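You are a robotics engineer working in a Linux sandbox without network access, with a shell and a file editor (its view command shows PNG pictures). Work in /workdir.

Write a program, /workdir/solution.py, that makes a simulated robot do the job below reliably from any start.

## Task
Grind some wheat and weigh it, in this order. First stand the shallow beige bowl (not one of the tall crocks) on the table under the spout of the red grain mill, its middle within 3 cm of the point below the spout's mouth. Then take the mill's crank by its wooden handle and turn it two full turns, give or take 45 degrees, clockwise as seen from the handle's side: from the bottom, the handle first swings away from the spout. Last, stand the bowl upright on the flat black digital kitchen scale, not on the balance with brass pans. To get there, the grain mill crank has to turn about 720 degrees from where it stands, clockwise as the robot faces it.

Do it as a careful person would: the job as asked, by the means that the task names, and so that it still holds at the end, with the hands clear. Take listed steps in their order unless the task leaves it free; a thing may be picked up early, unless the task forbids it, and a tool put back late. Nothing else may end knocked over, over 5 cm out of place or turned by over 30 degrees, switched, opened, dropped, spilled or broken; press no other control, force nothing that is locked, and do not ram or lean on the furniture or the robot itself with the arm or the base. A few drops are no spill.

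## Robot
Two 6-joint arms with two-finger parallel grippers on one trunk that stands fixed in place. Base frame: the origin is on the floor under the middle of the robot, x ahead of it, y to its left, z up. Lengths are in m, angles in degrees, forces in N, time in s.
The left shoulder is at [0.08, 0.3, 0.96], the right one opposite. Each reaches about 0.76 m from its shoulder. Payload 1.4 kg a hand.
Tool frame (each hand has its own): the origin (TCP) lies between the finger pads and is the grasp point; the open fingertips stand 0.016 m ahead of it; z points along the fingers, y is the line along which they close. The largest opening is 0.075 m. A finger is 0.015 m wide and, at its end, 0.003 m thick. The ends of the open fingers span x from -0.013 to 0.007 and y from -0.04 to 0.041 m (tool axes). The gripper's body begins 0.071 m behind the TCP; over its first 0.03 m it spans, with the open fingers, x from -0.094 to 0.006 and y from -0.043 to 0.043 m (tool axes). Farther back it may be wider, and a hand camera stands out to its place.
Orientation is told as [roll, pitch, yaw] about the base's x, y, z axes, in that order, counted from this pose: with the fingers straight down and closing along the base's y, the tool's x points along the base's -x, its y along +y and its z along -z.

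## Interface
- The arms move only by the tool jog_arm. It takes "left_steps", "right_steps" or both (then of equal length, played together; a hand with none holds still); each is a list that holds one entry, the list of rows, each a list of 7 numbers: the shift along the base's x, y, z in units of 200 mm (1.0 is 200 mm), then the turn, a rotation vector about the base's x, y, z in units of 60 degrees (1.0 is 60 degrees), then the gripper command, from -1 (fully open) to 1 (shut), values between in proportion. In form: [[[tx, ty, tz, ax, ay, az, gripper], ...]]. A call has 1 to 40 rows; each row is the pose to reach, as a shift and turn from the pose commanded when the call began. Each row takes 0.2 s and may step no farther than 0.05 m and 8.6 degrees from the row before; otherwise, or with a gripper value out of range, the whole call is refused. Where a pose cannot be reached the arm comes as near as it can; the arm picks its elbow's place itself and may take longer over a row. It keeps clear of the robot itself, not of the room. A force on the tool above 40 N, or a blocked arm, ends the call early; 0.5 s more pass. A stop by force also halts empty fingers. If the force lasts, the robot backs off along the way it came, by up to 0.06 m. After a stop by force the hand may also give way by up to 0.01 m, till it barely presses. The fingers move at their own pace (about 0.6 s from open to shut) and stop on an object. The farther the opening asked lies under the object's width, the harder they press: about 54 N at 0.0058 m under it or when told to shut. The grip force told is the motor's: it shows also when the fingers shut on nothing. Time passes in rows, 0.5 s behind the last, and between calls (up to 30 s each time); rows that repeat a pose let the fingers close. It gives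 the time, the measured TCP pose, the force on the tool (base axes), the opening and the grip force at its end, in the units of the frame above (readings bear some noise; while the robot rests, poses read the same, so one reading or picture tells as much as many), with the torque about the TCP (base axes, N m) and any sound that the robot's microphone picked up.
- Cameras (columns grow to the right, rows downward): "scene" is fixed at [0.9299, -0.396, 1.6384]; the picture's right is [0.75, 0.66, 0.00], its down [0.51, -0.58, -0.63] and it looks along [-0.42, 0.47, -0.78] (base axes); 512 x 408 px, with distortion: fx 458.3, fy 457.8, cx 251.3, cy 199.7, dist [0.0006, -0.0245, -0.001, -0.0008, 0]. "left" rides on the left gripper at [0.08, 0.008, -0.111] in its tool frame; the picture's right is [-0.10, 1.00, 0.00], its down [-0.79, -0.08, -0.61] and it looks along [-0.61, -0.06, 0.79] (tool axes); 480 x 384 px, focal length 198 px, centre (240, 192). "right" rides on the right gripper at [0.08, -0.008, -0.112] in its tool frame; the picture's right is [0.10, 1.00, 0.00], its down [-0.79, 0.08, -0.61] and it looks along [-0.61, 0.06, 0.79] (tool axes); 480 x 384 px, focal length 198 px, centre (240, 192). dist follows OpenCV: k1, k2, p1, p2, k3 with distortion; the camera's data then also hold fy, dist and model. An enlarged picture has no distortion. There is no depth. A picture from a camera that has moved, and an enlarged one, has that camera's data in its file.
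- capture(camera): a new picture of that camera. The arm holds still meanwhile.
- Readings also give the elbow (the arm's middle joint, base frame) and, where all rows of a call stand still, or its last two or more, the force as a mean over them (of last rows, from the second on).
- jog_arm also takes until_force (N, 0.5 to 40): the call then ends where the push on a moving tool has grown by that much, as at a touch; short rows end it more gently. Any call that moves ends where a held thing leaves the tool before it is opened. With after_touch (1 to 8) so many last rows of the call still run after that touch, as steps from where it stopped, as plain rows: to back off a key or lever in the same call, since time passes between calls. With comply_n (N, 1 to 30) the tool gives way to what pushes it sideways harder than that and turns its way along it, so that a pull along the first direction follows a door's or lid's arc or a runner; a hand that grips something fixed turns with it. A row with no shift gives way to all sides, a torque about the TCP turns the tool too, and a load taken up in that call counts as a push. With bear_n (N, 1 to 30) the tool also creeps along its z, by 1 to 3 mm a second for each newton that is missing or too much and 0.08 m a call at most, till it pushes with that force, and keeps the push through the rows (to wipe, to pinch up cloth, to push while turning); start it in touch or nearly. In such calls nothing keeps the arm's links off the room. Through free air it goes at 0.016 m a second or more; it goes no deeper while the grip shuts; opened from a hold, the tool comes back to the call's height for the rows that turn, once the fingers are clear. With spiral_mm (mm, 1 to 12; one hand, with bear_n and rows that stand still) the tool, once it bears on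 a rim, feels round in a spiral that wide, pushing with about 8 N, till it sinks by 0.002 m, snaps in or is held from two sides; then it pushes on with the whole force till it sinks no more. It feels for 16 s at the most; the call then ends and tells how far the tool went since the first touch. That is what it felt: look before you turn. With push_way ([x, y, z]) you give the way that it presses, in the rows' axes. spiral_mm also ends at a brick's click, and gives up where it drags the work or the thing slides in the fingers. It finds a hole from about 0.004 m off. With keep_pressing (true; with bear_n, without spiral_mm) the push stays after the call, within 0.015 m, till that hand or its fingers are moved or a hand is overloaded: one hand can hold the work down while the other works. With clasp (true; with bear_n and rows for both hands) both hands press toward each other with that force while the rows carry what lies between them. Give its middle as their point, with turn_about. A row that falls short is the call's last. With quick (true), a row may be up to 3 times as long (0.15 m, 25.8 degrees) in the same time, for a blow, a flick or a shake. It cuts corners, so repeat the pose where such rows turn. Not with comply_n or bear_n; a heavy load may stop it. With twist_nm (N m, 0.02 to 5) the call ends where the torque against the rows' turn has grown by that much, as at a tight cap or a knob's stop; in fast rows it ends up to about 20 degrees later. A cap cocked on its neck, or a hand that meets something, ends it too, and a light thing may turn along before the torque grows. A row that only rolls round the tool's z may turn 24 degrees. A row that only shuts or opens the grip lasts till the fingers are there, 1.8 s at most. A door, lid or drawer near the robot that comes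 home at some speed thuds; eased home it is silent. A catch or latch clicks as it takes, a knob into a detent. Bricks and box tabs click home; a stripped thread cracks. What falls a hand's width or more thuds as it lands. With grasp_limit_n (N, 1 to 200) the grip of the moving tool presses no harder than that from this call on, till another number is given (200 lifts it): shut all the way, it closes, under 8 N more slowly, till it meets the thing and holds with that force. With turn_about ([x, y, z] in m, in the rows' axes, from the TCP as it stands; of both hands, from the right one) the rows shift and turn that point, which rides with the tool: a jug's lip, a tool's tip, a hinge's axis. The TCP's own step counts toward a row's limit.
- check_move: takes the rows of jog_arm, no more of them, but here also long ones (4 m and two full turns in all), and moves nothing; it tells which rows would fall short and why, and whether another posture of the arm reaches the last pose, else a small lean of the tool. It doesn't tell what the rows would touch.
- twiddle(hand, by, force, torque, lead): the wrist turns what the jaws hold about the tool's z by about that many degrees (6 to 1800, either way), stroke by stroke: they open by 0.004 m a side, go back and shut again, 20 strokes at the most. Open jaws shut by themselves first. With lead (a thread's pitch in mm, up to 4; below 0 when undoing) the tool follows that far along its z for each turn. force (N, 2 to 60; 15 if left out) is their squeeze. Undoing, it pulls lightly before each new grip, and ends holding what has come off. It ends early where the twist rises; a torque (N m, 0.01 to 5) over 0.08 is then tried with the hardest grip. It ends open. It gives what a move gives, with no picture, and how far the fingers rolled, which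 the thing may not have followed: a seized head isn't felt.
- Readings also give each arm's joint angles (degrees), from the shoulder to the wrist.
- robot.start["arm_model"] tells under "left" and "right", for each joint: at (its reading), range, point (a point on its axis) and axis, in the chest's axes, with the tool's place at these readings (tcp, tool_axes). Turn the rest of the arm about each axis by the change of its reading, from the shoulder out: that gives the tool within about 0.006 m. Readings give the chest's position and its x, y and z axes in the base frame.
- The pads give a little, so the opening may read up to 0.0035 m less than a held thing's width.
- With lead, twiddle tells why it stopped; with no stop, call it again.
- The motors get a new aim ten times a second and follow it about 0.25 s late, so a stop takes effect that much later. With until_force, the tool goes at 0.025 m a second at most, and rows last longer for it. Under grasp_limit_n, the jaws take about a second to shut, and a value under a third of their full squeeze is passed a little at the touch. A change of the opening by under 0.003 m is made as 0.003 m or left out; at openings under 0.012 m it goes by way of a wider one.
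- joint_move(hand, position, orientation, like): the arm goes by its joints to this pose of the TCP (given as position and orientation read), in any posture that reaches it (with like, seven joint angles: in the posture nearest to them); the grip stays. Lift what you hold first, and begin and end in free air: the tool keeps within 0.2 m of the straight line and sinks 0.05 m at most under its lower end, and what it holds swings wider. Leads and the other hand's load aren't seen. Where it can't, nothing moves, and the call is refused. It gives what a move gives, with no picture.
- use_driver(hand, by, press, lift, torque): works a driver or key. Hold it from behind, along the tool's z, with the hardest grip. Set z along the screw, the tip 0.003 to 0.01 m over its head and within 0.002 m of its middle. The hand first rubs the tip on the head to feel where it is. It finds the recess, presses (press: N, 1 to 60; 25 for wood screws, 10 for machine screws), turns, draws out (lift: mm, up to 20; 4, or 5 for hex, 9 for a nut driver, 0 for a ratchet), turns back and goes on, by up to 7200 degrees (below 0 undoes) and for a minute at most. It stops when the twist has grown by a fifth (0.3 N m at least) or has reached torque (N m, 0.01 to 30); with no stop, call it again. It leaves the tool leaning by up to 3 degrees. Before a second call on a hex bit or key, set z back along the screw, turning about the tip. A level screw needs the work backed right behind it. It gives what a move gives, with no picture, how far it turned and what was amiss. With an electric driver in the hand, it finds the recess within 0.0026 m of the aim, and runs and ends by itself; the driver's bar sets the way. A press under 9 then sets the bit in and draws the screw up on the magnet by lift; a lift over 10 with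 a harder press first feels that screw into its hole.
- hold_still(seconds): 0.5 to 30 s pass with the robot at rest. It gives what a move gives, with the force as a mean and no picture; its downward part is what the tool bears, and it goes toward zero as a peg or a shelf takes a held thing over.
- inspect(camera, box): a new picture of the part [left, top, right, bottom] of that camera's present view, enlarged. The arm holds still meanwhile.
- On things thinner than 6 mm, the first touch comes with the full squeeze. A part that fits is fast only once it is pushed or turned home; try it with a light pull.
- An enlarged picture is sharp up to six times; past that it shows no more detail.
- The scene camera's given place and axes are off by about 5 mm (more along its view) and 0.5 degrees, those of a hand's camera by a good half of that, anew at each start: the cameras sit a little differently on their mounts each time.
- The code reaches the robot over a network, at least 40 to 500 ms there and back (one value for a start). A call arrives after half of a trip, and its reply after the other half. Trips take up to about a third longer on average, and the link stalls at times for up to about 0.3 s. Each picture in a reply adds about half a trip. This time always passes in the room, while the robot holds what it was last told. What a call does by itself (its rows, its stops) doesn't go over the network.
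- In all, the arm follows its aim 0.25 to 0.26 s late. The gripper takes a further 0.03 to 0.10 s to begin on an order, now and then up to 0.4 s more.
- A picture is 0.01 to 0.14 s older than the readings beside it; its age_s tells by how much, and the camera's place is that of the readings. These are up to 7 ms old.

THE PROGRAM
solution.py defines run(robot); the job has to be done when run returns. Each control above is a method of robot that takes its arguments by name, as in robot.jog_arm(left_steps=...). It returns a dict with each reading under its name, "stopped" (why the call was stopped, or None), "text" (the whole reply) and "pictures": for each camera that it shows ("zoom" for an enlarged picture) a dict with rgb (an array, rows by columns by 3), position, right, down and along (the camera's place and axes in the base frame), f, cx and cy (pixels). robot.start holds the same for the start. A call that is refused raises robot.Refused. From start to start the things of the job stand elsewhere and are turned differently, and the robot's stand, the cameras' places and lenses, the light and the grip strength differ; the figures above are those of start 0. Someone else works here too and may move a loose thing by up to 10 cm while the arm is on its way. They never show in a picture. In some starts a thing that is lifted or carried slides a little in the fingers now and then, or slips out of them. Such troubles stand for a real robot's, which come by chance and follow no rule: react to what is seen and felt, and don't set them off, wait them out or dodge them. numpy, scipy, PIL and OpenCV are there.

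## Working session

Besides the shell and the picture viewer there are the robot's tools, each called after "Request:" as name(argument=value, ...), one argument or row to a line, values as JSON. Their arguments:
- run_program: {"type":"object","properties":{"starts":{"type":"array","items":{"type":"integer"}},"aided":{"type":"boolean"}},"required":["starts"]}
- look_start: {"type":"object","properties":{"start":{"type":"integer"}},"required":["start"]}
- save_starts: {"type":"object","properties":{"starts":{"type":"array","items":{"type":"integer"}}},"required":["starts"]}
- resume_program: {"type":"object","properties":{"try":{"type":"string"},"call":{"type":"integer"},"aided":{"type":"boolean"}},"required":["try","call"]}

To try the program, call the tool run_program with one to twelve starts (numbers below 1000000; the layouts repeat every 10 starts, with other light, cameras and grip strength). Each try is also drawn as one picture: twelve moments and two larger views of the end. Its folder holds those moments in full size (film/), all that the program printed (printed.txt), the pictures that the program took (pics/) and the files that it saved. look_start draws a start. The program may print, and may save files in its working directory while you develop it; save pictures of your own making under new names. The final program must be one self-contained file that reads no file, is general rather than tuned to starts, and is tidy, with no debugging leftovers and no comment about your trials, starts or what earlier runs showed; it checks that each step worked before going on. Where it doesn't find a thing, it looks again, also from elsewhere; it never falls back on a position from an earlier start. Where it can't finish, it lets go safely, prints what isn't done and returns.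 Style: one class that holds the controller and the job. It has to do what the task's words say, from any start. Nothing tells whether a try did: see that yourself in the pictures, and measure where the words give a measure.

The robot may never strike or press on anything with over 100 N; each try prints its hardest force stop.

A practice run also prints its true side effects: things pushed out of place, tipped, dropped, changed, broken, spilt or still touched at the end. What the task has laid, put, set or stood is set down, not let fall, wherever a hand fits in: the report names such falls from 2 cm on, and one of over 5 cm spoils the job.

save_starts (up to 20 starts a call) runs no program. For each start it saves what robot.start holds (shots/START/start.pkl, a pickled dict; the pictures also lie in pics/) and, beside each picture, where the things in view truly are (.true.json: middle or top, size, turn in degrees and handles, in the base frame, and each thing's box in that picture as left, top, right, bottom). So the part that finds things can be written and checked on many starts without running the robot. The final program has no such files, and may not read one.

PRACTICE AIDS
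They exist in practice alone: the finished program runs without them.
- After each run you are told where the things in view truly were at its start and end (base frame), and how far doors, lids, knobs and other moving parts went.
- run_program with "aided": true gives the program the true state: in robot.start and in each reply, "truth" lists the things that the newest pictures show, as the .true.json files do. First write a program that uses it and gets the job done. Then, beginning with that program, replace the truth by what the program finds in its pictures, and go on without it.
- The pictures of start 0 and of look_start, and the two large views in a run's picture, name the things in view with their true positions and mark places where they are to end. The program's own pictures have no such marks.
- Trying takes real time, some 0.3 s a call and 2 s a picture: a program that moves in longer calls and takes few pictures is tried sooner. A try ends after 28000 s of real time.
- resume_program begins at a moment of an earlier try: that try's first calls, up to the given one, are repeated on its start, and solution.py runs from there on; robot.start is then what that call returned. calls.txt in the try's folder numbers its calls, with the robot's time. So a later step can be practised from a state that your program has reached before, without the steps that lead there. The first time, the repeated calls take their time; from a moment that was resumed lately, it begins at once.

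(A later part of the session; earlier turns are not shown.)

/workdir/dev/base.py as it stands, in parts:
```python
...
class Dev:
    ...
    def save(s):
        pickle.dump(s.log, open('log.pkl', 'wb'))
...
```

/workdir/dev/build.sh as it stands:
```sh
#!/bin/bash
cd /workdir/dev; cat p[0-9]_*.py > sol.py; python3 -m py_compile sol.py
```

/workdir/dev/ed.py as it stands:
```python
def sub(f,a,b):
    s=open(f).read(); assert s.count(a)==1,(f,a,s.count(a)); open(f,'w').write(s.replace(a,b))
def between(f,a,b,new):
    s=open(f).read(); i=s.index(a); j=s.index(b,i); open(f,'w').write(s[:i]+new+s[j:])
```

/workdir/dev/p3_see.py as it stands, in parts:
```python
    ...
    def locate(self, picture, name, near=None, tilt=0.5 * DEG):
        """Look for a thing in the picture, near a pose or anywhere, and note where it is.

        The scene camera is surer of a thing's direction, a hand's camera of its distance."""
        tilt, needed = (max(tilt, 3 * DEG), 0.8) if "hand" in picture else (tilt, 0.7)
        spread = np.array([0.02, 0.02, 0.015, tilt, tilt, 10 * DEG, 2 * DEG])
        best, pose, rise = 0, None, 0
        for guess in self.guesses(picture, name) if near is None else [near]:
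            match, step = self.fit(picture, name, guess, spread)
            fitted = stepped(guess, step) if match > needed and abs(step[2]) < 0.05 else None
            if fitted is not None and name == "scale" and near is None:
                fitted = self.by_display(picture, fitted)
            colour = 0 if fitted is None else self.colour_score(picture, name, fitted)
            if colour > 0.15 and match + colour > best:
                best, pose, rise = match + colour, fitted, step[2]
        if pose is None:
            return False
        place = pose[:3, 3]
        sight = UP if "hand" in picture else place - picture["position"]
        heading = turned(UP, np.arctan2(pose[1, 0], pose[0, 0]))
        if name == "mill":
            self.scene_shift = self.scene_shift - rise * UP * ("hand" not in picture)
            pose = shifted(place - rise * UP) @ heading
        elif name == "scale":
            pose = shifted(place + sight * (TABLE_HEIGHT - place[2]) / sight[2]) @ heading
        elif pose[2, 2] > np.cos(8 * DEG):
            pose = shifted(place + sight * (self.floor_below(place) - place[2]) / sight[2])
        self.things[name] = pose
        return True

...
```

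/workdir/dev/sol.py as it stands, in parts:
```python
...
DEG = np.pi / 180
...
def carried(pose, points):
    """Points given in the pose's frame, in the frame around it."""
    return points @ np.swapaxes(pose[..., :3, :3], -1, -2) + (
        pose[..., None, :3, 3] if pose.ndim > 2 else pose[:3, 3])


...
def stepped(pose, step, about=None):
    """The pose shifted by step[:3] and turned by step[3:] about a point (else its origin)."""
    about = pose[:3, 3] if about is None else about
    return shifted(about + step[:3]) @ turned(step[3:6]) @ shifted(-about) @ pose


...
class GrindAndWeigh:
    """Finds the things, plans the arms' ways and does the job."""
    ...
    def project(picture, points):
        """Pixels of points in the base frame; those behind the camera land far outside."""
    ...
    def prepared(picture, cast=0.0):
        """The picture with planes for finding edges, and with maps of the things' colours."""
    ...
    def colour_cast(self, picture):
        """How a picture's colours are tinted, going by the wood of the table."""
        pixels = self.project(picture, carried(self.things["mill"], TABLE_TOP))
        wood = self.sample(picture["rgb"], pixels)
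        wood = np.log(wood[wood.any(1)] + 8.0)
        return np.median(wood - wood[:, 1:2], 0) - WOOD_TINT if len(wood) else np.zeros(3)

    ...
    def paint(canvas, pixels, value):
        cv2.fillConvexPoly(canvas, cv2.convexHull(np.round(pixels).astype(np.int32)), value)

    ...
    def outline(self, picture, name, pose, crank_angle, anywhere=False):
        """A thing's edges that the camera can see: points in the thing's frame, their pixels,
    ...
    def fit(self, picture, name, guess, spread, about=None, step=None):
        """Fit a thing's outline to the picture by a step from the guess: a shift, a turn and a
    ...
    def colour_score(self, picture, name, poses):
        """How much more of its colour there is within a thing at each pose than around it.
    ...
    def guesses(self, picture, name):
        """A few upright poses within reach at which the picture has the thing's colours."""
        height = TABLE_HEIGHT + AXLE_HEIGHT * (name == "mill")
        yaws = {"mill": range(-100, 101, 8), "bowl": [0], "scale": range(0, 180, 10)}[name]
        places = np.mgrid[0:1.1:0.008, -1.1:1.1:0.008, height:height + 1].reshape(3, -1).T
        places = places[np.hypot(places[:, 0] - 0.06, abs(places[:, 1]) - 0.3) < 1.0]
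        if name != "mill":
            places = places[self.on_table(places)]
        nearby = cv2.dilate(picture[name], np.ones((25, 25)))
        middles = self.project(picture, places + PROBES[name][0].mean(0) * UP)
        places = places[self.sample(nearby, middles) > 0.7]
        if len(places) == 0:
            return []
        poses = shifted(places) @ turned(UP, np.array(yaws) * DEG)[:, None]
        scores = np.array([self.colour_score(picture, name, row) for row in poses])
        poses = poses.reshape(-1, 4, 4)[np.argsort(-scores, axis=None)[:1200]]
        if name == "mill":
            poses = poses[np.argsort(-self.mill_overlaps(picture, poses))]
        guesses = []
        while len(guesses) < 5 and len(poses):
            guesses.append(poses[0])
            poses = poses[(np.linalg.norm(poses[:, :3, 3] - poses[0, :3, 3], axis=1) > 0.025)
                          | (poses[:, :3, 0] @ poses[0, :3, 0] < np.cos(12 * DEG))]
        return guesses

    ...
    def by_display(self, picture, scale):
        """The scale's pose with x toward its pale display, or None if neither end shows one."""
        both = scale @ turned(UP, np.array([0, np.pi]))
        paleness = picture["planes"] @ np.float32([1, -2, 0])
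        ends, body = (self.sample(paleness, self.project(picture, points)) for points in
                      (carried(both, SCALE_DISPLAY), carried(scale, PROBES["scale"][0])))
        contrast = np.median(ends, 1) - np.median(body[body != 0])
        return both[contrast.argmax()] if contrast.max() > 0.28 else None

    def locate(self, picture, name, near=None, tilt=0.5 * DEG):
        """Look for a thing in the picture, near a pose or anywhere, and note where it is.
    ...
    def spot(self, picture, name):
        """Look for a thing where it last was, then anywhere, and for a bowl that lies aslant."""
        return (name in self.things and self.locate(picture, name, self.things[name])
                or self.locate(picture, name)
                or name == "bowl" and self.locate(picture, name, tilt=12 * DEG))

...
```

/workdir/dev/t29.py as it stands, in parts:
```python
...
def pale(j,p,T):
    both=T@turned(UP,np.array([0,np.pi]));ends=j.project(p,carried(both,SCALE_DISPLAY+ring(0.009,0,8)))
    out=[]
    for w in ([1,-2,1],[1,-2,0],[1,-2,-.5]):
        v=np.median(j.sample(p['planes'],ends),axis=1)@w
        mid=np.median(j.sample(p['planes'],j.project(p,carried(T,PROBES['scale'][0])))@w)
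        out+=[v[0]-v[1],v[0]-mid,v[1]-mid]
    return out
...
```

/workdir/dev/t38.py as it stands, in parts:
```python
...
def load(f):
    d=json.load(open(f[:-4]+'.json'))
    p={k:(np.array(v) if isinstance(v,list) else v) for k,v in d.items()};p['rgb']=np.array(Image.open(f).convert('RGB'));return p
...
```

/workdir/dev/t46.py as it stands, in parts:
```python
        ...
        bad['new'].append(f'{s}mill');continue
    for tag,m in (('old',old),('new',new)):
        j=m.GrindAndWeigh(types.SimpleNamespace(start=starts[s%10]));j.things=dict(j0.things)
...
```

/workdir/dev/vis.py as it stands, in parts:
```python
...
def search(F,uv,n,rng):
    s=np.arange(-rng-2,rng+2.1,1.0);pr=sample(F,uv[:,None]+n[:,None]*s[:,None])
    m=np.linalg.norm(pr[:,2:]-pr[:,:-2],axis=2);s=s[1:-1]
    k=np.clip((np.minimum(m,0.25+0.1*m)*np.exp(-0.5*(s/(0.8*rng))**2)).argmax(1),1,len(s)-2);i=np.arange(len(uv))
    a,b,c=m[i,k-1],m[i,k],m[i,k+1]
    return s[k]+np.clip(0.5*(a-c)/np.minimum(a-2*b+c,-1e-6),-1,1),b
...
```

```bash
cd /workdir; head -16 runs/045_start143/log.txt | cut -c1-170; echo; grep -n -B14 -A14 '!!' runs/045_start149/log.txt | cut -c1-200; echo; for s in 146 149 143; do echo $s $(grep -o 'F\[[^]]*\]' runs/045_start$s/log.txt | tr -d 'F[]' | awk '{n=sqrt($1*$1+$2*$2+$3*$3); if(n>20) printf "%d:%.0f ",NR,n}'); done
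```

```text
[pic 0 call 1 scene] bowl [0.721, -0.156, 0.871] tilt 0 crank -0.0
locate mill any [0.689 0.109 1.04 ] tilt 0 match 0.93
[pic 1 call 2 scene] bowl [0.721, -0.156, 0.871] tilt 0 crank -0.0
locate bowl any [ 0.725 -0.15   0.84 ] tilt 0 match 0.92
  move left True P[0.435 0.296 1.036] off[-1 -1  0  0  0  0] F[-9  1 -6] w0.0749 f0.0 M[38 -1 -6  0 -9  0] (call 3, t 5.3)
park left None P[0.081 0.528 1.098] off[ 1 -1  0  0  0  0] F[2 0 2] w0.0749 f0.1 (call 6, t 22.6)
  move right True P[ 0.436 -0.305  1.036] off[ 0 -1  1  0  0  0] F[4 0 3] w0.0749 f0.1 M[39 -1 -5  0 -9  0] (call 7, t 25.3)
park right None P[ 0.08  -0.529  1.098] off[0 1 0 0 0 0] F[1 0 1] w0.0749 f0.0 (call 10, t 42.6)
[pic 2 call 11 scene] bowl [0.721, -0.156, 0.871] tilt 0 crank -0.0
locate scale any [ 0.557 -0.283  0.84 ] tilt 0 match 0.97
> bring_bowl mill
  [pic 3 call 12 scene] bowl [0.721, -0.156, 0.871] tilt 0 crank -0.0
  locate bowl near [ 0.725 -0.15   0.84 ] tilt 0 match 0.92
  locate scale near [ 0.553 -0.28   0.84 ] tilt 0 match 0.97
  plan_carry left ease -0.17 tip [0. 0. 0. 0.] style 13 places 205..205 (call 12, t 42.6)
  plan_carry right ease 0.93 tip [0. 0. 0. 0.] style 12 places 230..230 (call 12, t 42.6)

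58-> grind
59-  plan_stroke left to 130 (call 45, t 95.7)
60-  go left True P[0.636 0.16  0.923] off[0 2 4 0 0 1] F[-1  0  1] w0.075 f0.0 (call 49, t 116.4)
61-  [pic 8 call 50 scene] bowl [0.74, -0.131, 0.871] tilt 0 crank -0.0
62-  locate bowl near [ 0.736 -0.125  0.84 ] tilt 0 match 0.95
63-    [pic 9 call 51 left] bowl [0.74, -0.131, 0.871] tilt 0 crank -0.0
64-    measure mill 0.85 [  7.1 -13.9  -2.   -0.3   2.1  -0.1  -0.6]
65-  correct True shift [-9.1 13.8  5.6] turn [ 0.5 -1.1  1.8] crank -0.6 (call 51, t 116.4)
66-  > stroke left 2.2689280275926285
67-    move left True P[0.644 0.144 0.914] off[-1  2  5  0 -1  0] F[-11   0   2] w0.075 f0.0 M[-1  0  1  0  0  0] (call 52, t 120.0)
68-    settle True miss [-0.5  0.2  0.8 -0.1 -0.1  0.1] (call 52, t 120.0)
69-    move left True P[0.687 0.09  0.905] off[-1  2  6  0 -1  0] F[-14   3   2] w0.075 f0.0 M[-1  1  1  0  0  0] (call 53, t 121.9)
70-    settle True miss [-0.6  0.8  1.3  0.  -0.2  0. ] (call 53, t 121.9)
71-    grip left None P[0.687 0.089 0.902] off[0 2 3 0 0 0] F[-4  2  1] w0.0235 f58.0 (call 54, t 123.2)
72:   !! call 55 stopped in row 22 (left hand): the force on the tool passed its limit at 40 N (the readings are from after the stop); the commanded pose is now the measured one []
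73-    move left False P[0.784 0.189 1.08 ] off[0 0 0 0 0 0] F[-1  0 -2] w0.0235 f58.4 M[ 15  19 -32  -1   3   5] (call 55, t 128.5)
74-    relax left None P[0.784 0.19  1.079] off[0 0 0 0 0 0] F[ 2 -1  0] w0.0235 f58.2 (call 56, t 129.4)
75-    grip left None P[0.784 0.188 1.078] off[-1 -2 -2 -1  1 -1] F[0 0 0] w0.075 f0.0 (call 57, t 130.9)
76-    move left True P[0.724 0.221 1.075] off[  1  -4 -10  -1   2  -1] F[ 8 -1 -1] w0.075 f0.0 M[ 0 -3 -6 -1  1 -1] (call 58, t 132.8)
77-      [pic 10 call 59 left] bowl [0.74, -0.131, 0.871] tilt 0 crank 113.8
78-      measure mill 0.87 [ 8.   7.7 -7.   1.   0.9 -1.   2.8]
79-    correct True shift [-14.8   7.   15.7] turn [-0.9 -0.2  1.3] crank 114.7 (call 59, t 132.8)
80-  plan_stroke left to 140 (call 59, t 132.8)
81-  go left True P[0.723 0.221 1.061] off[  0  -1 -16  -1   2  -1] F[-6  2 -3] w0.075 f0.1 (call 60, t 137.6)
82-  [pic 11 call 61 scene] bowl [0.74, -0.131, 0.871] tilt 0 crank 113.8
83-  locate bowl near [ 0.736 -0.125  0.84 ] tilt 0 match 0.96
84-    [pic 12 call 62 left] bowl [0.74, -0.131, 0.871] tilt 0 crank 113.8
85-    measure mill 0.85 [-1.3 -6.8  6.6  1.2  0.4  0.1 -1.2]
86-  correct True shift [-13.6  13.6  12. ] turn [-1.8 -0.7  0.5] crank 113.5 (call 62, t 137.6)

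146 27:22 48:28
149
143
```

```bash
cd /workdir; python - <<'EOF'
import re,glob,numpy as np
L=open('runs/045_start146/log.txt').read().splitlines()
for i,l in enumerate(L):
    m=re.search(r'F\[([^]]*)\]',l)
    if m and np.linalg.norm([float(x) for x in m.group(1).split()])>20:
        print('\n'.join(x[:170] for x in L[i-4:i+3]));print('--')
EOF
paste -d' ' <(awk '{d=$2-p;p=$2;printf "%s:%s%.1f\n",$1,substr($4,1,1),d}' runs/044_start146/calls.txt) | tr '\n' ' '; echo; echo; paste -d' ' <(awk '{d=$2-p;p=$2;printf "%s:%s%.1f\n",$1,substr($4,1,1),d}' runs/045_start146/calls.txt) | tr '\n' ' '; grep -E "> |plan_stroke" runs/045_start146/log.txt
```

```text
    settle True miss [ 0.8  1.6  1.5  0.1 -0.3  0.1] (call 42, t 113.5)
    move left True P[0.657 0.058 0.91 ] off[-1  3  5  0 -1  0] F[-9  2  4] w0.075 f0.0 M[0 1 1 0 0 0] (call 43, t 115.3)
    settle True miss [-0.5  1.5  0.6  0.1 -0.1 -0.2] (call 43, t 115.3)
    grip left None P[0.658 0.057 0.91 ] off[ 0  2  5  0 -1  0] F[-4  1  3] w0.0234 f57.0 (call 44, t 116.5)
    move left True P[0.729 0.127 1.112] off[ 6  5 -4  2 -2 -1] F[22 -1  4] w0.0246 f57.1 M[ 4  4  0  2 -2 -1] (call 45, t 122.0)
    move left True P[0.691 0.087 1.144] off[ 5  1 -2  2 -1  0] F[16 -4  8] w0.0245 f57.7 M[ 3  1  2  2 -1  0] (call 46, t 123.6)
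    relax left None P[0.691 0.087 1.144] off[0 0 0 1 0 0] F[-2  1  0] w0.0243 f56.8 (call 47, t 124.5)
--
    settle True miss [-0.5  0.7 -3.1 -0.3  0.1  0.1] (call 73, t 184.4)
    move left True P[0.643 0.039 0.913] off[-1  2  6  0 -1  0] F[-6  2  3] w0.075 f0.1 M[-1  1  2  0  0  0] (call 74, t 186.3)
    settle True miss [-0.7  1.1  1.8 -0.1 -0.3  0.1] (call 74, t 186.3)
    grip left None P[0.643 0.039 0.911] off[-1  2  4  0  0  0] F[-4  2  2] w0.0235 f56.9 (call 75, t 187.5)
    move left True P[0.747 0.144 1.08 ] off[ 12  15 -18   0   2   2] F[28 -1  4] w0.0251 f57.8 M[ 10  14 -16   0   2   2] (call 76, t 193.0)
    move left True P[0.682 0.079 1.15 ] off[10 11  1  0  0  3] F[17 -5  5] w0.0248 f57.1 M[ 8 11  3  0  0  3] (call 77, t 195.4)
    move left True P[0.673 0.069 1.151] off[11 12  0  0  0  3] F[12 -3  8] w0.0245 f56.5 M[ 8 10  3  0  0  3] (call 78, t 196.2)
--
1:c0.1 2:c1.3 3:c0.8 4:j6.1 5:j5.5 6:j5.6 7:j4.6 8:j1.0 9:j5.5 10:j5.5 11:j3.2 12:c0.2 13:c0.2 14:j2.7 15:j1.0 16:j2.2 17:j0.9 18:j0.9 19:j0.8 20:j3.7 21:j0.9 22:j3.6 23:j3.7 24:j0.8 25:c0.1 26:j1.2 27:j2.4 28:j5.5 29:j5.5 30:j5.4 31:j3.3 32:c0.1 33:j6.6 34:j5.4 35:j5.4 36:j4.9 37:c0.1 38:c0.3 39:j2.8 40:j1.8 41:j1.3 42:j5.4 43:j1.8 44:j0.8 45:j1.2 46:j2.1 47:c0.1 48:j10.8 49:j1.7 50:c0.1 51:c0.3 52:j5.2 53:j0.8 54:j2.1 55:j0.8 56:j1.2 57:j5.5 58:j0.8 59:j2.1 60:j0.9 61:j0.8 62:j1.3 63:j1.8 64:c0.1 65:j8.3 66:j5.5 67:j2.7 68:c0.1 69:c0.2 70:j2.7 71:j1.8 72:j1.2 73:j5.8 74:j0.8 75:j1.3 76:j1.8 77:c0.1 78:j10.4 79:j2.3 80:c0.1 81:c0.2 82:j4.3 83:j0.9 84:j2.0 85:j0.9 86:j1.2 87:j4.1 88:j0.8 89:j1.2 90:j2.1 91:c0.1 92:j9.9 93:j5.5 94:j1.0 95:c0.1 96:c0.3 97:j4.7 98:j0.9 99:j2.2 100:j0.9 101:j1.2 102:j5.5 103:j1.0 104:j0.8 105:j0.9 106:j1.0 107:j2.0 108:c0.2 109:c1.6 110:j6.7 111:j5.4 112:j5.4 113:j4.1 114:j5.5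 115:j5.4 116:j5.4 117:j1.5 118:c0.1 119:c0.3 120:j1.3 121:j0.9 122:j2.4 123:j1.2 124:j2.3 125:j0.8 126:j4.7 127:j0.8 128:j3.8 129:j0.9 130:c0.1 131:j3.6 132:j1.0 133:c0.1 134:j2.0 135:j2.4 136:j5.6 137:j5.4 138:j4.3 139:c0.1 

1:c0.1 2:c1.4 3:c0.9 4:j6.2 5:j5.4 6:j5.4 7:j4.5 8:j1.0 9:j5.5 10:j5.6 11:j3.2 12:c0.2 13:c0.2 14:j1.4 15:j0.9 16:j2.4 17:j0.8 18:j1.3 19:j2.2 20:j0.9 21:j0.8 22:j0.8 23:j3.7 24:j0.8 25:j3.8 26:j3.7 27:j0.8 28:c0.1 29:j1.2 30:j2.4 31:j5.6 32:j5.4 33:j5.4 34:j3.2 35:c0.2 36:j6.7 37:j5.4 38:j5.5 39:j4.9 40:c0.2 41:c0.2 42:j3.2 43:j1.8 44:j1.2 45:j5.5 46:j1.6 47:j0.9 48:j1.2 49:j2.0 50:c0.2 51:j10.8 52:j1.8 53:c0.1 54:c0.3 55:j5.1 56:j0.8 57:j2.1 58:j0.9 59:j1.3 60:j5.6 61:j0.8 62:j2.1 63:j0.8 64:j0.9 65:j1.2 66:j1.8 67:c0.2 68:j8.7 69:j5.4 70:j2.7 71:c0.1 72:c0.3 73:j2.7 74:j1.9 75:j1.2 76:j5.5 77:j2.4 78:j0.8 79:j0.9 80:j1.2 81:j2.1 82:c0.1 83:j8.5 84:j2.5 85:c0.1 86:c0.3 87:j5.4 88:j2.0 89:j1.3 90:j5.4 91:j0.8 92:j2.1 93:j0.8 94:j1.3 95:j1.8 96:c0.1 97:c2.3 98:j6.9 99:j5.5 100:j5.6 101:j5.1 102:j5.5 103:j5.4 104:j5.5 105:j2.2 106:c0.2 107:c0.2 108:j1.4 109:j0.8 110:j2.5 111:j0.8 112:j1.2 113:j2.3 114:j0.9 115:j0.9 116:j0.8 117:j4.8 118:j0.9 119:j3.4 120:j1.0 121:c0.1 122:j3.4 123:j0.8 124:c0.1 125:j1.2 126:j2.4 127:j5.6 128:j5.4 129:j3.7 130:c0.1 > bring_bowl mill
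  > carry_bowl right mill
> grind
  plan_stroke left to 170 (call 35, t 87.2)
  > stroke left 2.96705972839036
  plan_stroke left to 350 (call 50, t 127.7)
  > stroke left 6.1086523819801535
  plan_stroke left to 540 (call 67, t 164.3)
  > stroke left 9.42477796076938
  plan_stroke left to 720 (call 82, t 200.4)
  > stroke left 12.566370614359172
> bring_bowl scale
  > carry_bowl right scale
```

```bash
cd /workdir/dev; ./build.sh; cmp sol.py bak10/sol.py && cp sol.py ../solution.py; awk 'length>100' sol.py | wc -l; python -m pyflakes sol.py 2>&1 | head
```

```text
0
python3.13: No module named pyflakes
```

Request:
save_starts(
  starts=[500,501,502,503,504,505,506,507,508,509,510,511,512,513,514,515,516,517,518,519],
)

```text
shots/500: start.pkl, pics/000_scene.true.json, pics/000_right.true.json, pics/000_left.true.json
shots/501: start.pkl, pics/000_scene.true.json, pics/000_right.true.json, pics/000_left.true.json
shots/502: start.pkl, pics/000_scene.true.json, pics/000_right.true.json, pics/000_left.true.json
shots/503: start.pkl, pics/000_scene.true.json, pics/000_right.true.json, pics/000_left.true.json
shots/504: start.pkl, pics/000_scene.true.json, pics/000_right.true.json, pics/000_left.true.json
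shots/505: start.pkl, pics/000_scene.true.json, pics/000_right.true.json, pics/000_left.true.json
shots/506: start.pkl, pics/000_scene.true.json, pics/000_right.true.json, pics/000_left.true.json
shots/507: start.pkl, pics/000_scene.true.json, pics/000_right.true.json, pics/000_left.true.json
shots/508: start.pkl, pics/000_scene.true.json, pics/000_right.true.json, pics/000_left.true.json
shots/509: start.pkl, pics/000_scene.true.json, pics/000_right.true.json, pics/000_left.true.json
shots/510: start.pkl, pics/000_scene.true.json, pics/000_right.true.json, pics/000_left.true.json
shots/511: start.pkl, pics/000_scene.true.json, pics/000_right.true.json, pics/000_left.true.json
shots/512: start.pkl, pics/000_scene.true.json, pics/000_right.true.json, pics/000_left.true.json
shots/513: start.pkl, pics/000_scene.true.json, pics/000_right.true.json, pics/000_left.true.json
shots/514: start.pkl, pics/000_scene.true.json, pics/000_right.true.json, pics/000_left.true.json
shots/515: start.pkl, pics/000_scene.true.json, pics/000_right.true.json, pics/000_left.true.json
shots/516: start.pkl, pics/000_scene.true.json, pics/000_right.true.json, pics/000_left.true.json
shots/517: start.pkl, pics/000_scene.true.json, pics/000_right.true.json, pics/000_left.true.json
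shots/518: start.pkl, pics/000_scene.true.json, pics/000_right.true.json, pics/000_left.true.json
shots/519: start.pkl, pics/000_scene.true.json, pics/000_right.true.json, pics/000_left.true.json
```

Request:
save_starts(
  starts=[520,521,522,523,524,525,526,527,528,529,530,531,532,533,534,535,536,537,538,539],
)

```text
shots/520: start.pkl, pics/000_scene.true.json, pics/000_right.true.json, pics/000_left.true.json
shots/521: start.pkl, pics/000_scene.true.json, pics/000_right.true.json, pics/000_left.true.json
shots/522: start.pkl, pics/000_scene.true.json, pics/000_right.true.json, pics/000_left.true.json
shots/523: start.pkl, pics/000_scene.true.json, pics/000_right.true.json, pics/000_left.true.json
shots/524: start.pkl, pics/000_scene.true.json, pics/000_right.true.json, pics/000_left.true.json
shots/525: start.pkl, pics/000_scene.true.json, pics/000_right.true.json, pics/000_left.true.json
shots/526: start.pkl, pics/000_scene.true.json, pics/000_right.true.json, pics/000_left.true.json
shots/527: start.pkl, pics/000_scene.true.json, pics/000_right.true.json, pics/000_left.true.json
shots/528: start.pkl, pics/000_scene.true.json, pics/000_right.true.json, pics/000_left.true.json
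shots/529: start.pkl, pics/000_scene.true.json, pics/000_right.true.json, pics/000_left.true.json
shots/530: start.pkl, pics/000_scene.true.json, pics/000_right.true.json, pics/000_left.true.json
shots/531: start.pkl, pics/000_scene.true.json, pics/000_right.true.json, pics/000_left.true.json
shots/532: start.pkl, pics/000_scene.true.json, pics/000_right.true.json, pics/000_left.true.json
shots/533: start.pkl, pics/000_scene.true.json, pics/000_right.true.json, pics/000_left.true.json
shots/534: start.pkl, pics/000_scene.true.json, pics/000_right.true.json, pics/000_left.true.json
shots/535: start.pkl, pics/000_scene.true.json, pics/000_right.true.json, pics/000_left.true.json
shots/536: start.pkl, pics/000_scene.true.json, pics/000_right.true.json, pics/000_left.true.json
shots/537: start.pkl, pics/000_scene.true.json, pics/000_right.true.json, pics/000_left.true.json
shots/538: start.pkl, pics/000_scene.true.json, pics/000_right.true.json, pics/000_left.true.json
shots/539: start.pkl, pics/000_scene.true.json, pics/000_right.true.json, pics/000_left.true.json
```

Request:
save_starts(
  starts=[540,541,542,543,544,545,546,547,548,549,550,551,552,553,554,555,556,557,558,559],
)

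```text
shots/540: start.pkl, pics/000_scene.true.json, pics/000_right.true.json, pics/000_left.true.json
shots/541: start.pkl, pics/000_scene.true.json, pics/000_right.true.json, pics/000_left.true.json
shots/542: start.pkl, pics/000_scene.true.json, pics/000_right.true.json, pics/000_left.true.json
shots/543: start.pkl, pics/000_scene.true.json, pics/000_right.true.json, pics/000_left.true.json
shots/544: start.pkl, pics/000_scene.true.json, pics/000_right.true.json, pics/000_left.true.json
shots/545: start.pkl, pics/000_scene.true.json, pics/000_right.true.json, pics/000_left.true.json
shots/546: start.pkl, pics/000_scene.true.json, pics/000_right.true.json, pics/000_left.true.json
shots/547: start.pkl, pics/000_scene.true.json, pics/000_right.true.json, pics/000_left.true.json
shots/548: start.pkl, pics/000_scene.true.json, pics/000_right.true.json, pics/000_left.true.json
shots/549: start.pkl, pics/000_scene.true.json, pics/000_right.true.json, pics/000_left.true.json
shots/550: start.pkl, pics/000_scene.true.json, pics/000_right.true.json, pics/000_left.true.json
shots/551: start.pkl, pics/000_scene.true.json, pics/000_right.true.json, pics/000_left.true.json
shots/552: start.pkl, pics/000_scene.true.json, pics/000_right.true.json, pics/000_left.true.json
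shots/553: start.pkl, pics/000_scene.true.json, pics/000_right.true.json, pics/000_left.true.json
shots/554: start.pkl, pics/000_scene.true.json, pics/000_right.true.json, pics/000_left.true.json
shots/555: start.pkl, pics/000_scene.true.json, pics/000_right.true.json, pics/000_left.true.json
shots/556: start.pkl, pics/000_scene.true.json, pics/000_right.true.json, pics/000_left.true.json
shots/557: start.pkl, pics/000_scene.true.json, pics/000_right.true.json, pics/000_left.true.json
shots/558: start.pkl, pics/000_scene.true.json, pics/000_right.true.json, pics/000_left.true.json
shots/559: start.pkl, pics/000_scene.true.json, pics/000_right.true.json, pics/000_left.true.json
```

Request:
save_starts(
  starts=[560,561,562,563,564,565,566,567,568,569,570,571,572,573,574,575,576,577,578,579],
)

```text
shots/560: start.pkl, pics/000_scene.true.json, pics/000_right.true.json, pics/000_left.true.json
shots/561: start.pkl, pics/000_scene.true.json, pics/000_right.true.json, pics/000_left.true.json
shots/562: start.pkl, pics/000_scene.true.json, pics/000_right.true.json, pics/000_left.true.json
shots/563: start.pkl, pics/000_scene.true.json, pics/000_right.true.json, pics/000_left.true.json
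shots/564: start.pkl, pics/000_scene.true.json, pics/000_right.true.json, pics/000_left.true.json
shots/565: start.pkl, pics/000_scene.true.json, pics/000_right.true.json, pics/000_left.true.json
shots/566: start.pkl, pics/000_scene.true.json, pics/000_right.true.json, pics/000_left.true.json
shots/567: start.pkl, pics/000_scene.true.json, pics/000_right.true.json, pics/000_left.true.json
shots/568: start.pkl, pics/000_scene.true.json, pics/000_right.true.json, pics/000_left.true.json
shots/569: start.pkl, pics/000_scene.true.json, pics/000_right.true.json, pics/000_left.true.json
shots/570: start.pkl, pics/000_scene.true.json, pics/000_right.true.json, pics/000_left.true.json
shots/571: start.pkl, pics/000_scene.true.json, pics/000_right.true.json, pics/000_left.true.json
shots/572: start.pkl, pics/000_scene.true.json, pics/000_right.true.json, pics/000_left.true.json
shots/573: start.pkl, pics/000_scene.true.json, pics/000_right.true.json, pics/000_left.true.json
shots/574: start.pkl, pics/000_scene.true.json, pics/000_right.true.json, pics/000_left.true.json
shots/575: start.pkl, pics/000_scene.true.json, pics/000_right.true.json, pics/000_left.true.json
shots/576: start.pkl, pics/000_scene.true.json, pics/000_right.true.json, pics/000_left.true.json
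shots/577: start.pkl, pics/000_scene.true.json, pics/000_right.true.json, pics/000_left.true.json
shots/578: start.pkl, pics/000_scene.true.json, pics/000_right.true.json, pics/000_left.true.json
shots/579: start.pkl, pics/000_scene.true.json, pics/000_right.true.json, pics/000_left.true.json
```

```bash
cd /workdir/dev; export OMP_NUM_THREADS=1; python colours.py | head -6; timeout 500 python t46.py 's>=500' '[(1,1,1)]'
```

```text
199
bowl [0.09 0.13 0.18 0.23 0.38] [0.28 0.33 0.39 0.43 0.46] [3.94 4.77 5.01 5.2  5.35]
around [0.25 0.29 0.36 0.4  0.45] [0.31 0.37 0.45 0.52 0.56] [3.72 4.25 4.54 4.74 4.88]
scale [0.03 0.08 0.13 0.18 0.22] [0.04 0.09 0.15 0.19 0.25] [3.66 3.76 4.03 4.27 4.55]
mill [0.39 0.64 0.81 0.92 1.  ] [0.09 0.17 0.28 0.41 0.49] [3.65 3.76 4.03 4.31 4.45]
table [0.23 0.28 0.33 0.38 0.41] [0.31 0.36 0.43 0.48 0.52] [4.   4.39 4.57 4.76 4.87]
(1, 1, 1) {'old': ['574scale!'], 'new': ['502mill', '574scale!']} [0.0045 0.0082 0.0137]
```

```bash
cd /workdir/dev; export OMP_NUM_THREADS=1; cat > t49.py <<'EOF'
import sys,pickle,types
from PIL import Image
from sol import *
np.set_printoptions(suppress=True,precision=3,linewidth=200)
S=pickle.load(open('/tmp/scenes.pkl','rb'));ims=[]
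spread = np.array([0.02, 0.02, 0.015, .5*DEG, .5*DEG, 10 * DEG, 2 * DEG]);yaw=lambda f:np.degrees(np.arctan2(f[1,0],f[0,0])).round()
for s,name in eval(sys.argv[1]):
    d=S[s];st=pickle.load(open(f'/workdir/shots/{s}/start.pkl','rb'));j=GrindAndWeigh(types.SimpleNamespace(start=st));p=j.prepared(d['pic'])
    if name!='mill':
        j.locate(p,'mill');p=j.prepared(d['pic'],j.colour_cast(d['pic']));p['position']=p['position']+j.scene_shift;j.spot(p,'bowl')
    print(s,name,'true',d[name][:3,3],yaw(d[name]),'cam',p['position'])
    for g in j.guesses(p,name)+[d[name]]:
        m,step=j.fit(p,name,g,spread);f=stepped(g,step)
        print('  ',g[:3,3],yaw(g),'->',f[:3,3],yaw(f),f'match {m:.2f} colour {j.colour_score(p,name,f):.2f} share {j.outline(p,name,f,0)[-1]:.2f}')
    ok=j.locate(p,name);print('  found',ok and (j.things[name][:3,3],yaw(j.things[name])))
    K=4;im=cv2.resize(p['rgb'],None,fx=K,fy=K,interpolation=cv2.INTER_CUBIC)
    for T,c in [(f,(0,255,0))]+([(j.things[name],(255,0,255))] if ok else []):
        for q in j.outline(p,name,T,0)[1]: cv2.circle(im,tuple(int(v) for v in (q+.5)*K),1,c,-1)
    c=np.clip((j.project(p,d[name][:3,3])*K).astype(int),330,np.array(im.shape[1::-1])-330)
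    ims.append(im[c[1]-330:c[1]+330,c[0]-330:c[0]+330])
Image.fromarray(np.hstack(ims)).save('/workdir/pics/o5.png')
EOF
python t49.py "[(502,'mill'),(574,'scale')]"
```

```text
502 mill true [0.358 0.11  1.04 ] 0.0 cam [ 0.176 -0.995  2.319]
   [0.776 0.62  1.04 ] -12.0 -> [0.792 0.628 1.036] -17.0 match 0.40 colour 0.37 share 0.72
   [0.8   0.628 1.04 ] -44.0 -> [0.81  0.621 1.026] -48.0 match 0.42 colour 0.56 share 0.78
   [0.808 0.604 1.04 ] -44.0 -> [0.808 0.616 1.03 ] -48.0 match 0.42 colour 0.57 share 0.78
   [0.76  0.604 1.04 ] 4.0 -> [0.751 0.592 1.062] -4.0 match 0.30 colour 0.55 share 0.72
   [0.768 0.652 1.04 ] -20.0 -> [0.752 0.662 1.046] -15.0 match 0.39 colour 0.57 share 0.66
   [0.358 0.11  1.04 ] 0.0 -> [0.363 0.119 1.046] -0.0 match 0.90 colour 0.75 share 1.00
  found False
574 scale true [ 0.556 -0.349  0.84 ] -43.0 cam [1.023 0.264 1.555]
   [ 0.568 -0.356  0.84 ] 130.0 -> [ 0.545 -0.371  0.821] 135.0 match 0.98 colour 0.55 share 0.71
   [ 0.592 -0.356  0.84 ] 50.0 -> [ 0.595 -0.345  0.843] 46.0 match 0.65 colour 0.59 share 0.72
   [ 0.568 -0.388  0.84 ] 50.0 -> [ 0.562 -0.382  0.839] 46.0 match 0.59 colour 0.60 share 0.80
   [ 0.592 -0.388  0.84 ] 140.0 -> [ 0.572 -0.406  0.815] 136.0 match 0.64 colour 0.65 share 0.80
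   [ 0.568 -0.388  0.84 ] 20.0 -> [ 0.549 -0.389  0.819] 25.0 match 0.42 colour 0.54 share 0.76
   [ 0.556 -0.349  0.84 ] -43.0 -> [ 0.544 -0.372  0.82 ] -45.0 match 0.97 colour 0.55 share 0.72
  found (array([ 0.557, -0.354,  0.84 ]), np.float64(135.0))
```

View /workdir/pics/o5.png

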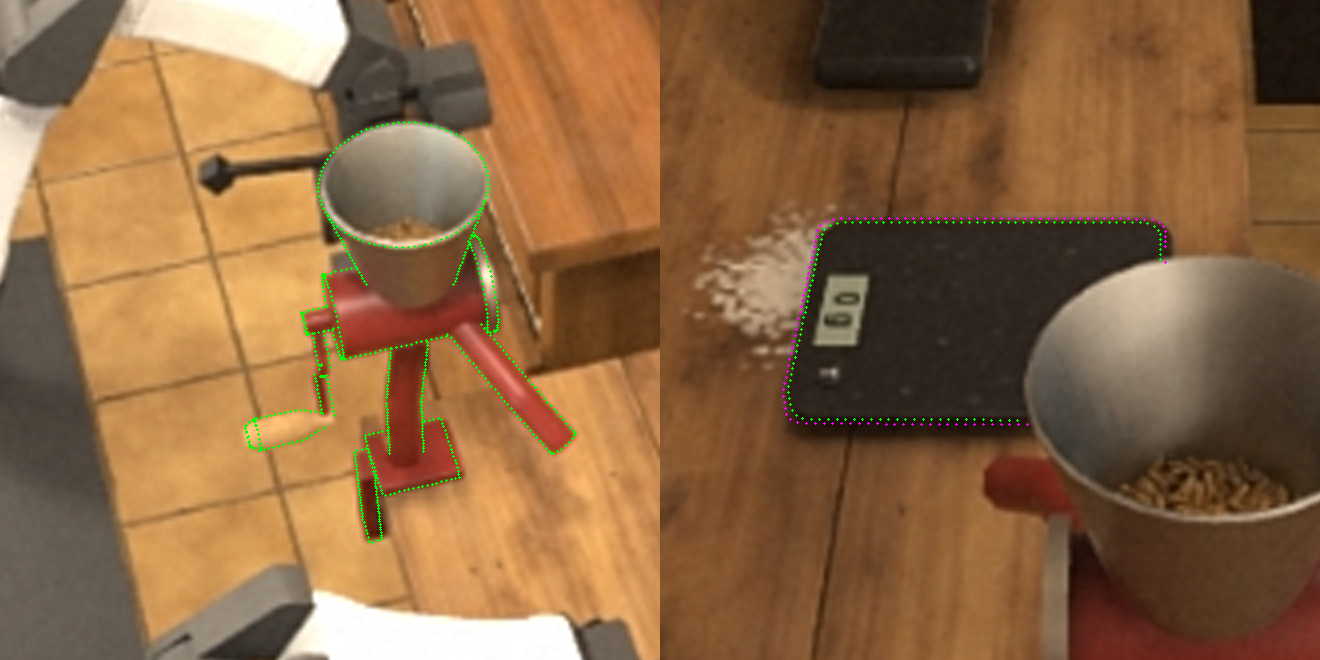

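```bash
cd /workdir/dev; export OMP_NUM_THREADS=1; python - <<'EOF'
from ed import *
sub('p3_see.py','''        while len(guesses) < 5 and len(poses):
            guesses.append(poses[0])
            poses = poses[(np.linalg.norm(poses[:, :3, 3] - poses[0, :3, 3], axis=1) > 0.025)
                          | (poses[:, :3, 0] @ poses[0, :3, 0] < np.cos(12 * DEG))]
''','''        while len(guesses) < 10 and len(poses):
            guesses.append(poses[0])
            apart = cdist(poses[:, :3, 3], np.array(guesses)[:, :3, 3])
            alike = (apart[:, -1] < 0.025) & (poses[:, :3, 0] @ poses[0, :3, 0] > np.cos(12 * DEG))
            crowded = (apart < 0.15).sum(1) >= 5
            poses = poses[~alike & ~crowded]
''')
sub('p3_see.py','''        """The scale's pose with x toward its pale display, or None if neither end shows one."""
''','''        """The scale's pose with x toward its pale display, or None if neither end shows one.
        If both ends are pale, one of them is covered by something else."""
''')
sub('p3_see.py','''        return both[contrast.argmax()] if contrast.max() > 0.28 else None
''','''        pale = contrast > 0.28
        edge = self.outline(picture, "scale", scale, self.crank_angle)[0]
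        in_view = np.isin((1, -1), np.sign(edge[abs(edge[:, 1]) < 0.015, 0]))
        return both[np.argmax(contrast + (pale & in_view))] if pale.any() else None
''')
s=open('t46.py').read().replace("for tag,m in (('old',old),('new',new)):","for tag,m in (('new',new),):");open('t46.py','w').write(s)
EOF
./build.sh; awk 'length>100' sol.py; time python t46.py True '[(1,1,1)]'
```

```text
Still running in the background as job /tmp/bash_jobs.1000/c11ddfa66e80 (pid 13337).
```

```bash
cat /tmp/bash_jobs.1000/c11ddfa66e80/std*; cd /workdir/dev; export OMP_NUM_THREADS=1; cat > t50.py <<'EOF'
# false finds: paint the thing over with the table's colour and search; old against new guesses
import sys,pickle,types,importlib.util,cv2
import numpy as np
def mod(path):
    sp=importlib.util.spec_from_file_location('m',path);m=importlib.util.module_from_spec(sp);sp.loader.exec_module(m);return m
m=mod('sol.py');S=pickle.load(open('/tmp/scenes.pkl','rb'))
starts={l:pickle.load(open(f'/workdir/shots/{l}/start.pkl','rb')) for l in range(10)};bad=[];n=0
for s in [s for s in S if s>=500 and s%3!=1]:
    d=S[s];j=m.GrindAndWeigh(types.SimpleNamespace(start=starts[s%10]));pic=d['pic'];n+=1
    for name,surf in (('bowl',m.BOWL_SURFACE),('scale',m.SCALE_SURFACE)):
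        j.things={'mill':d['mill']};mask=np.zeros(pic['rgb'].shape[:2],np.uint8);j.paint(mask,j.project(pic,m.carried(d[name],surf)),1)
        rgb=cv2.inpaint(pic['rgb'],cv2.dilate(mask,np.ones((17,17))),3,cv2.INPAINT_TELEA)
        if j.spot(j.prepared(dict(pic,rgb=rgb),j.colour_cast(pic)),name): bad.append((s,name,j.things[name][:3,3].round(2)))
print(n,bad)
EOF
time timeout 560 python t50.py
```

```text
real	9m59.115s
user	9m53.559s
sys	0m2.748s
(1, 1, 1) {'old': [], 'new': []} [0.0043 0.009  0.0161]
54 [(504, 'bowl', array([ 0.87, -0.62,  0.87])), (519, 'bowl', array([ 0.5 , -0.54,  0.84])), (524, 'bowl', array([ 0.85, -0.64,  0.86])), (528, 'bowl', array([ 0.77, -0.3 ,  0.87])), (539, 'bowl', array([ 0.78, -0.61,  0.86])), (564, 'bowl', array([ 0.11, -1.12,  0.84]))]
real	1m19.064s
user	1m18.826s
sys	0m0.220s
```

```bash
cd /workdir/dev; export OMP_NUM_THREADS=1; cat > t51.py <<'EOF'
import sys,pickle,types,importlib.util,cv2
import numpy as np
from PIL import Image
def mod(path):
    sp=importlib.util.spec_from_file_location('m',path);m=importlib.util.module_from_spec(sp);sp.loader.exec_module(m);return m
m=mod('sol.py');old=mod('bak10/sol.py');S=pickle.load(open('/tmp/scenes.pkl','rb'));DEG=m.DEG
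starts={l:pickle.load(open(f'/workdir/shots/{l}/start.pkl','rb')) for l in range(10)};ims=[]
for s in (504,519,524,528,539,564):
    d=S[s];j=m.GrindAndWeigh(types.SimpleNamespace(start=starts[s%10]));pic=d['pic']
    j.things={'mill':d['mill']};mask=np.zeros(pic['rgb'].shape[:2],np.uint8);j.paint(mask,j.project(pic,m.carried(d['bowl'],m.BOWL_SURFACE)),1)
    rgb=cv2.inpaint(pic['rgb'],cv2.dilate(mask,np.ones((17,17))),3,cv2.INPAINT_TELEA);p=j.prepared(dict(pic,rgb=rgb),j.colour_cast(pic))
    o=old.GrindAndWeigh(types.SimpleNamespace(start=starts[s%10]));o.things={'mill':d['mill']};print(s,'old finds:',o.spot(p,'bowl'))
    im=cv2.resize(rgb,None,fx=3,fy=3,interpolation=cv2.INTER_CUBIC)
    for tilt in (.5*DEG,12*DEG):
        for k,g in enumerate(j.guesses(p,'bowl')):
            mm,st=j.fit(p,'bowl',g,np.array([.02,.02,.015,tilt,tilt,10*DEG,2*DEG]));f=m.stepped(g,st);c=j.colour_score(p,'bowl',f)
            if mm>.7 and c>.15 and abs(st[2])<.05:
                print(f'   search {tilt/DEG:.0f} guess {k} match {mm:.2f} colour {c:.2f} rise {st[2]*1e3:.0f} tilt {np.arccos(f[2,2])/DEG:.0f} share {j.outline(p,"bowl",f,0)[-1]:.2f}');T=f
    for q in j.outline(p,'bowl',T,0)[1]: cv2.circle(im,tuple(int(v) for v in (q+.5)*3),1,(0,255,0),-1)
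    c=np.clip((j.project(p,T[:3,3])*3).astype(int),125,np.array(im.shape[1::-1])-125);ims.append(im[c[1]-125:c[1]+125,c[0]-125:c[0]+125])
Image.fromarray(np.hstack(ims)).save('/workdir/pics/o5.png')
EOF
python t51.py; cat ../runs/0[2-4]*/log.txt | grep -E "locate bowl .*tilt [0-9]+ match" | awk '{k=($3=="near"||$3=="any")?$3:"aslant"; t=$(NF-2); print k, (t>7?"tilted":"upright"), substr($NF,1,3)}' | sort | uniq -c
```

```text
504 old finds: True
   search 12 guess 4 match 0.72 colour 0.24 rise 27 tilt 21 share 0.56
519 old finds: False
   search 12 guess 9 match 0.73 colour 0.17 rise -1 tilt 24 share 0.72
524 old finds: True
   search 12 guess 0 match 0.72 colour 0.38 rise 20 tilt 21 share 0.60
528 old finds: True
   search 12 guess 2 match 0.71 colour 0.21 rise 30 tilt 24 share 0.41
539 old finds: True
   search 12 guess 0 match 0.72 colour 0.39 rise 18 tilt 33 share 0.63
564 old finds: False
   search 12 guess 6 match 0.73 colour 0.29 rise 5 tilt 3 share 1.00
     34 any upright 0.9
      4 any upright 1.0
      3 near upright 0.7
      2 near upright 0.8
    147 near upright 0.9
      6 near upright 1.0
```

View /workdir/pics/o5.png

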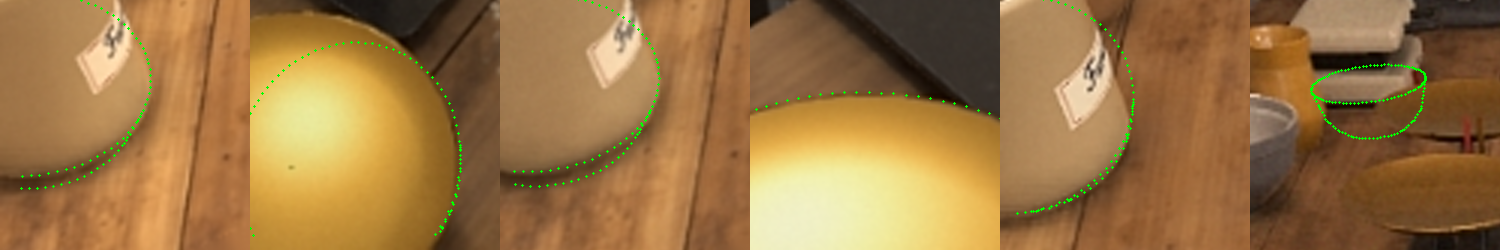

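```bash
cd /workdir/dev; export OMP_NUM_THREADS=1; python - <<'EOF'
from ed import *
sub('p3_see.py','''        tilt, needed = (max(tilt, 3 * DEG), 0.8) if "hand" in picture else (tilt, 0.7)
''','''        tilt = max(tilt, 3 * DEG) if "hand" in picture else tilt
        needed = 0.8 if tilt > DEG else 0.7
''')
s=open('t50.py').read().replace("if s>=500 and s%3!=1","if True");open('t50.py','w').write(s)
EOF
./build.sh; time timeout 570 python t50.py
```

```text
199 [(7, 'bowl', array([ 0.72, -0.7 ,  0.84])), (27, 'bowl', array([ 0.75, -0.67,  0.84])), (32, 'bowl', array([ 0.62, -0.52,  0.84])), (37, 'bowl', array([ 0.83, -0.68,  0.84])), (43, 'scale', array([ 0.36, -0.51,  0.84])), (63, 'scale', array([ 0.23, -0.36,  0.84])), (113, 'scale', array([ 0.39, -0.6 ,  0.84])), (550, 'scale', array([ 0.77, -0.57,  0.84]))]
real	5m3.621s
user	5m3.046s
sys	0m0.361s
```

```bash
cd /workdir/dev; export OMP_NUM_THREADS=1; timeout 560 python fakerobot.py 'range(10)' 2>&1 | grep -c "wheat is ground"; diff bak9/sol.py sol.py | grep '^>' ; awk 'length>100' sol.py | wc -l; grep -n -i -E "open\(|truth|pickle|debug|start [0-9]|trial[s ]" sol.py; cp sol.py ../solution.py; mkdir -p bak11; cp p?_*.py sol.py bak11/
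```

```text
10
> TABLE_HEIGHT, TABLE_DEPTH, CLUTTER_HEIGHT = 0.84, 0.6, 0.16
> TABLE_TOP = np.mgrid[0.06:0.4:0.02, -0.7:0:0.02, -AXLE_HEIGHT:0].reshape(3, -1).T
> WOOD_TINT = np.array([0.33, 0, -0.43])
>         self.scene_shift, self.scene_cast = np.zeros((2, 3))
>     def prepared(picture, cast=0.0):
>         red, green, blue = np.moveaxis(np.log(rgb + 8) - np.float32(cast), 2, 0)
>         picture = self.robot.capture(camera=camera)["pictures"][camera]
>         picture = self.prepared(picture, self.scene_cast * (camera == "scene"))
>     def colour_cast(self, picture):
>         """How a picture's colours are tinted, going by the wood of the table."""
>         pixels = self.project(picture, carried(self.things["mill"], TABLE_TOP))
>         wood = self.sample(picture["rgb"], pixels)
>         wood = np.log(wood[wood.any(1)] + 8.0)
>         return np.median(wood - wood[:, 1:2], 0) - WOOD_TINT if len(wood) else np.zeros(3)
> 
>         while len(guesses) < 10 and len(poses):
>             apart = cdist(poses[:, :3, 3], np.array(guesses)[:, :3, 3])
>             alike = (apart[:, -1] < 0.025) & (poses[:, :3, 0] @ poses[0, :3, 0] > np.cos(12 * DEG))
>             crowded = (apart < 0.15).sum(1) >= 5
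>             poses = poses[~alike & ~crowded]
>         """The scale's pose with x toward its pale display, or None if neither end shows one.
>         If both ends are pale, one of them is covered by something else."""
>         pale = contrast > 0.28
>         edge = self.outline(picture, "scale", scale, self.crank_angle)[0]
>         in_view = np.isin((1, -1), np.sign(edge[abs(edge[:, 1]) < 0.015, 0]))
>         return both[np.argmax(contrast + (pale & in_view))] if pale.any() else None
>         tilt = max(tilt, 3 * DEG) if "hand" in picture else tilt
>         needed = 0.8 if tilt > DEG else 0.7
>         """How far points are from the robot's trunk, the furniture and the things.
> 
>         Till those are found, something may stand anywhere at the height of the table."""
>         if not self.beyond_scale:
>             gaps.append(points[..., 2] - TABLE_HEIGHT - CLUTTER_HEIGHT)
>         """Fold the arm up at its own side, where it hides least from the scene camera. While
>         it isn't known what stands around, the hand first rises straight up."""
>         rise = -self.room(self.present_balls(hand)[0]).min()
>         if not self.beyond_scale and rise > 0:
>             self.move(hand, [shifted((rise + 0.03) * UP) @ self.whereabouts(hand)])
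>         self.scene_cast = self.colour_cast(self.robot.start["pictures"]["scene"])
>         self.beyond_scale = [
>             ((0.08, -3, -2), (2, scale[:, 1].min() - 0.04, CLUTTER_HEIGHT - AXLE_HEIGHT))]
0
544:                return np.r_[0.7 * tamed * np.minimum(strength / 0.08, 1), trial / spread]
```

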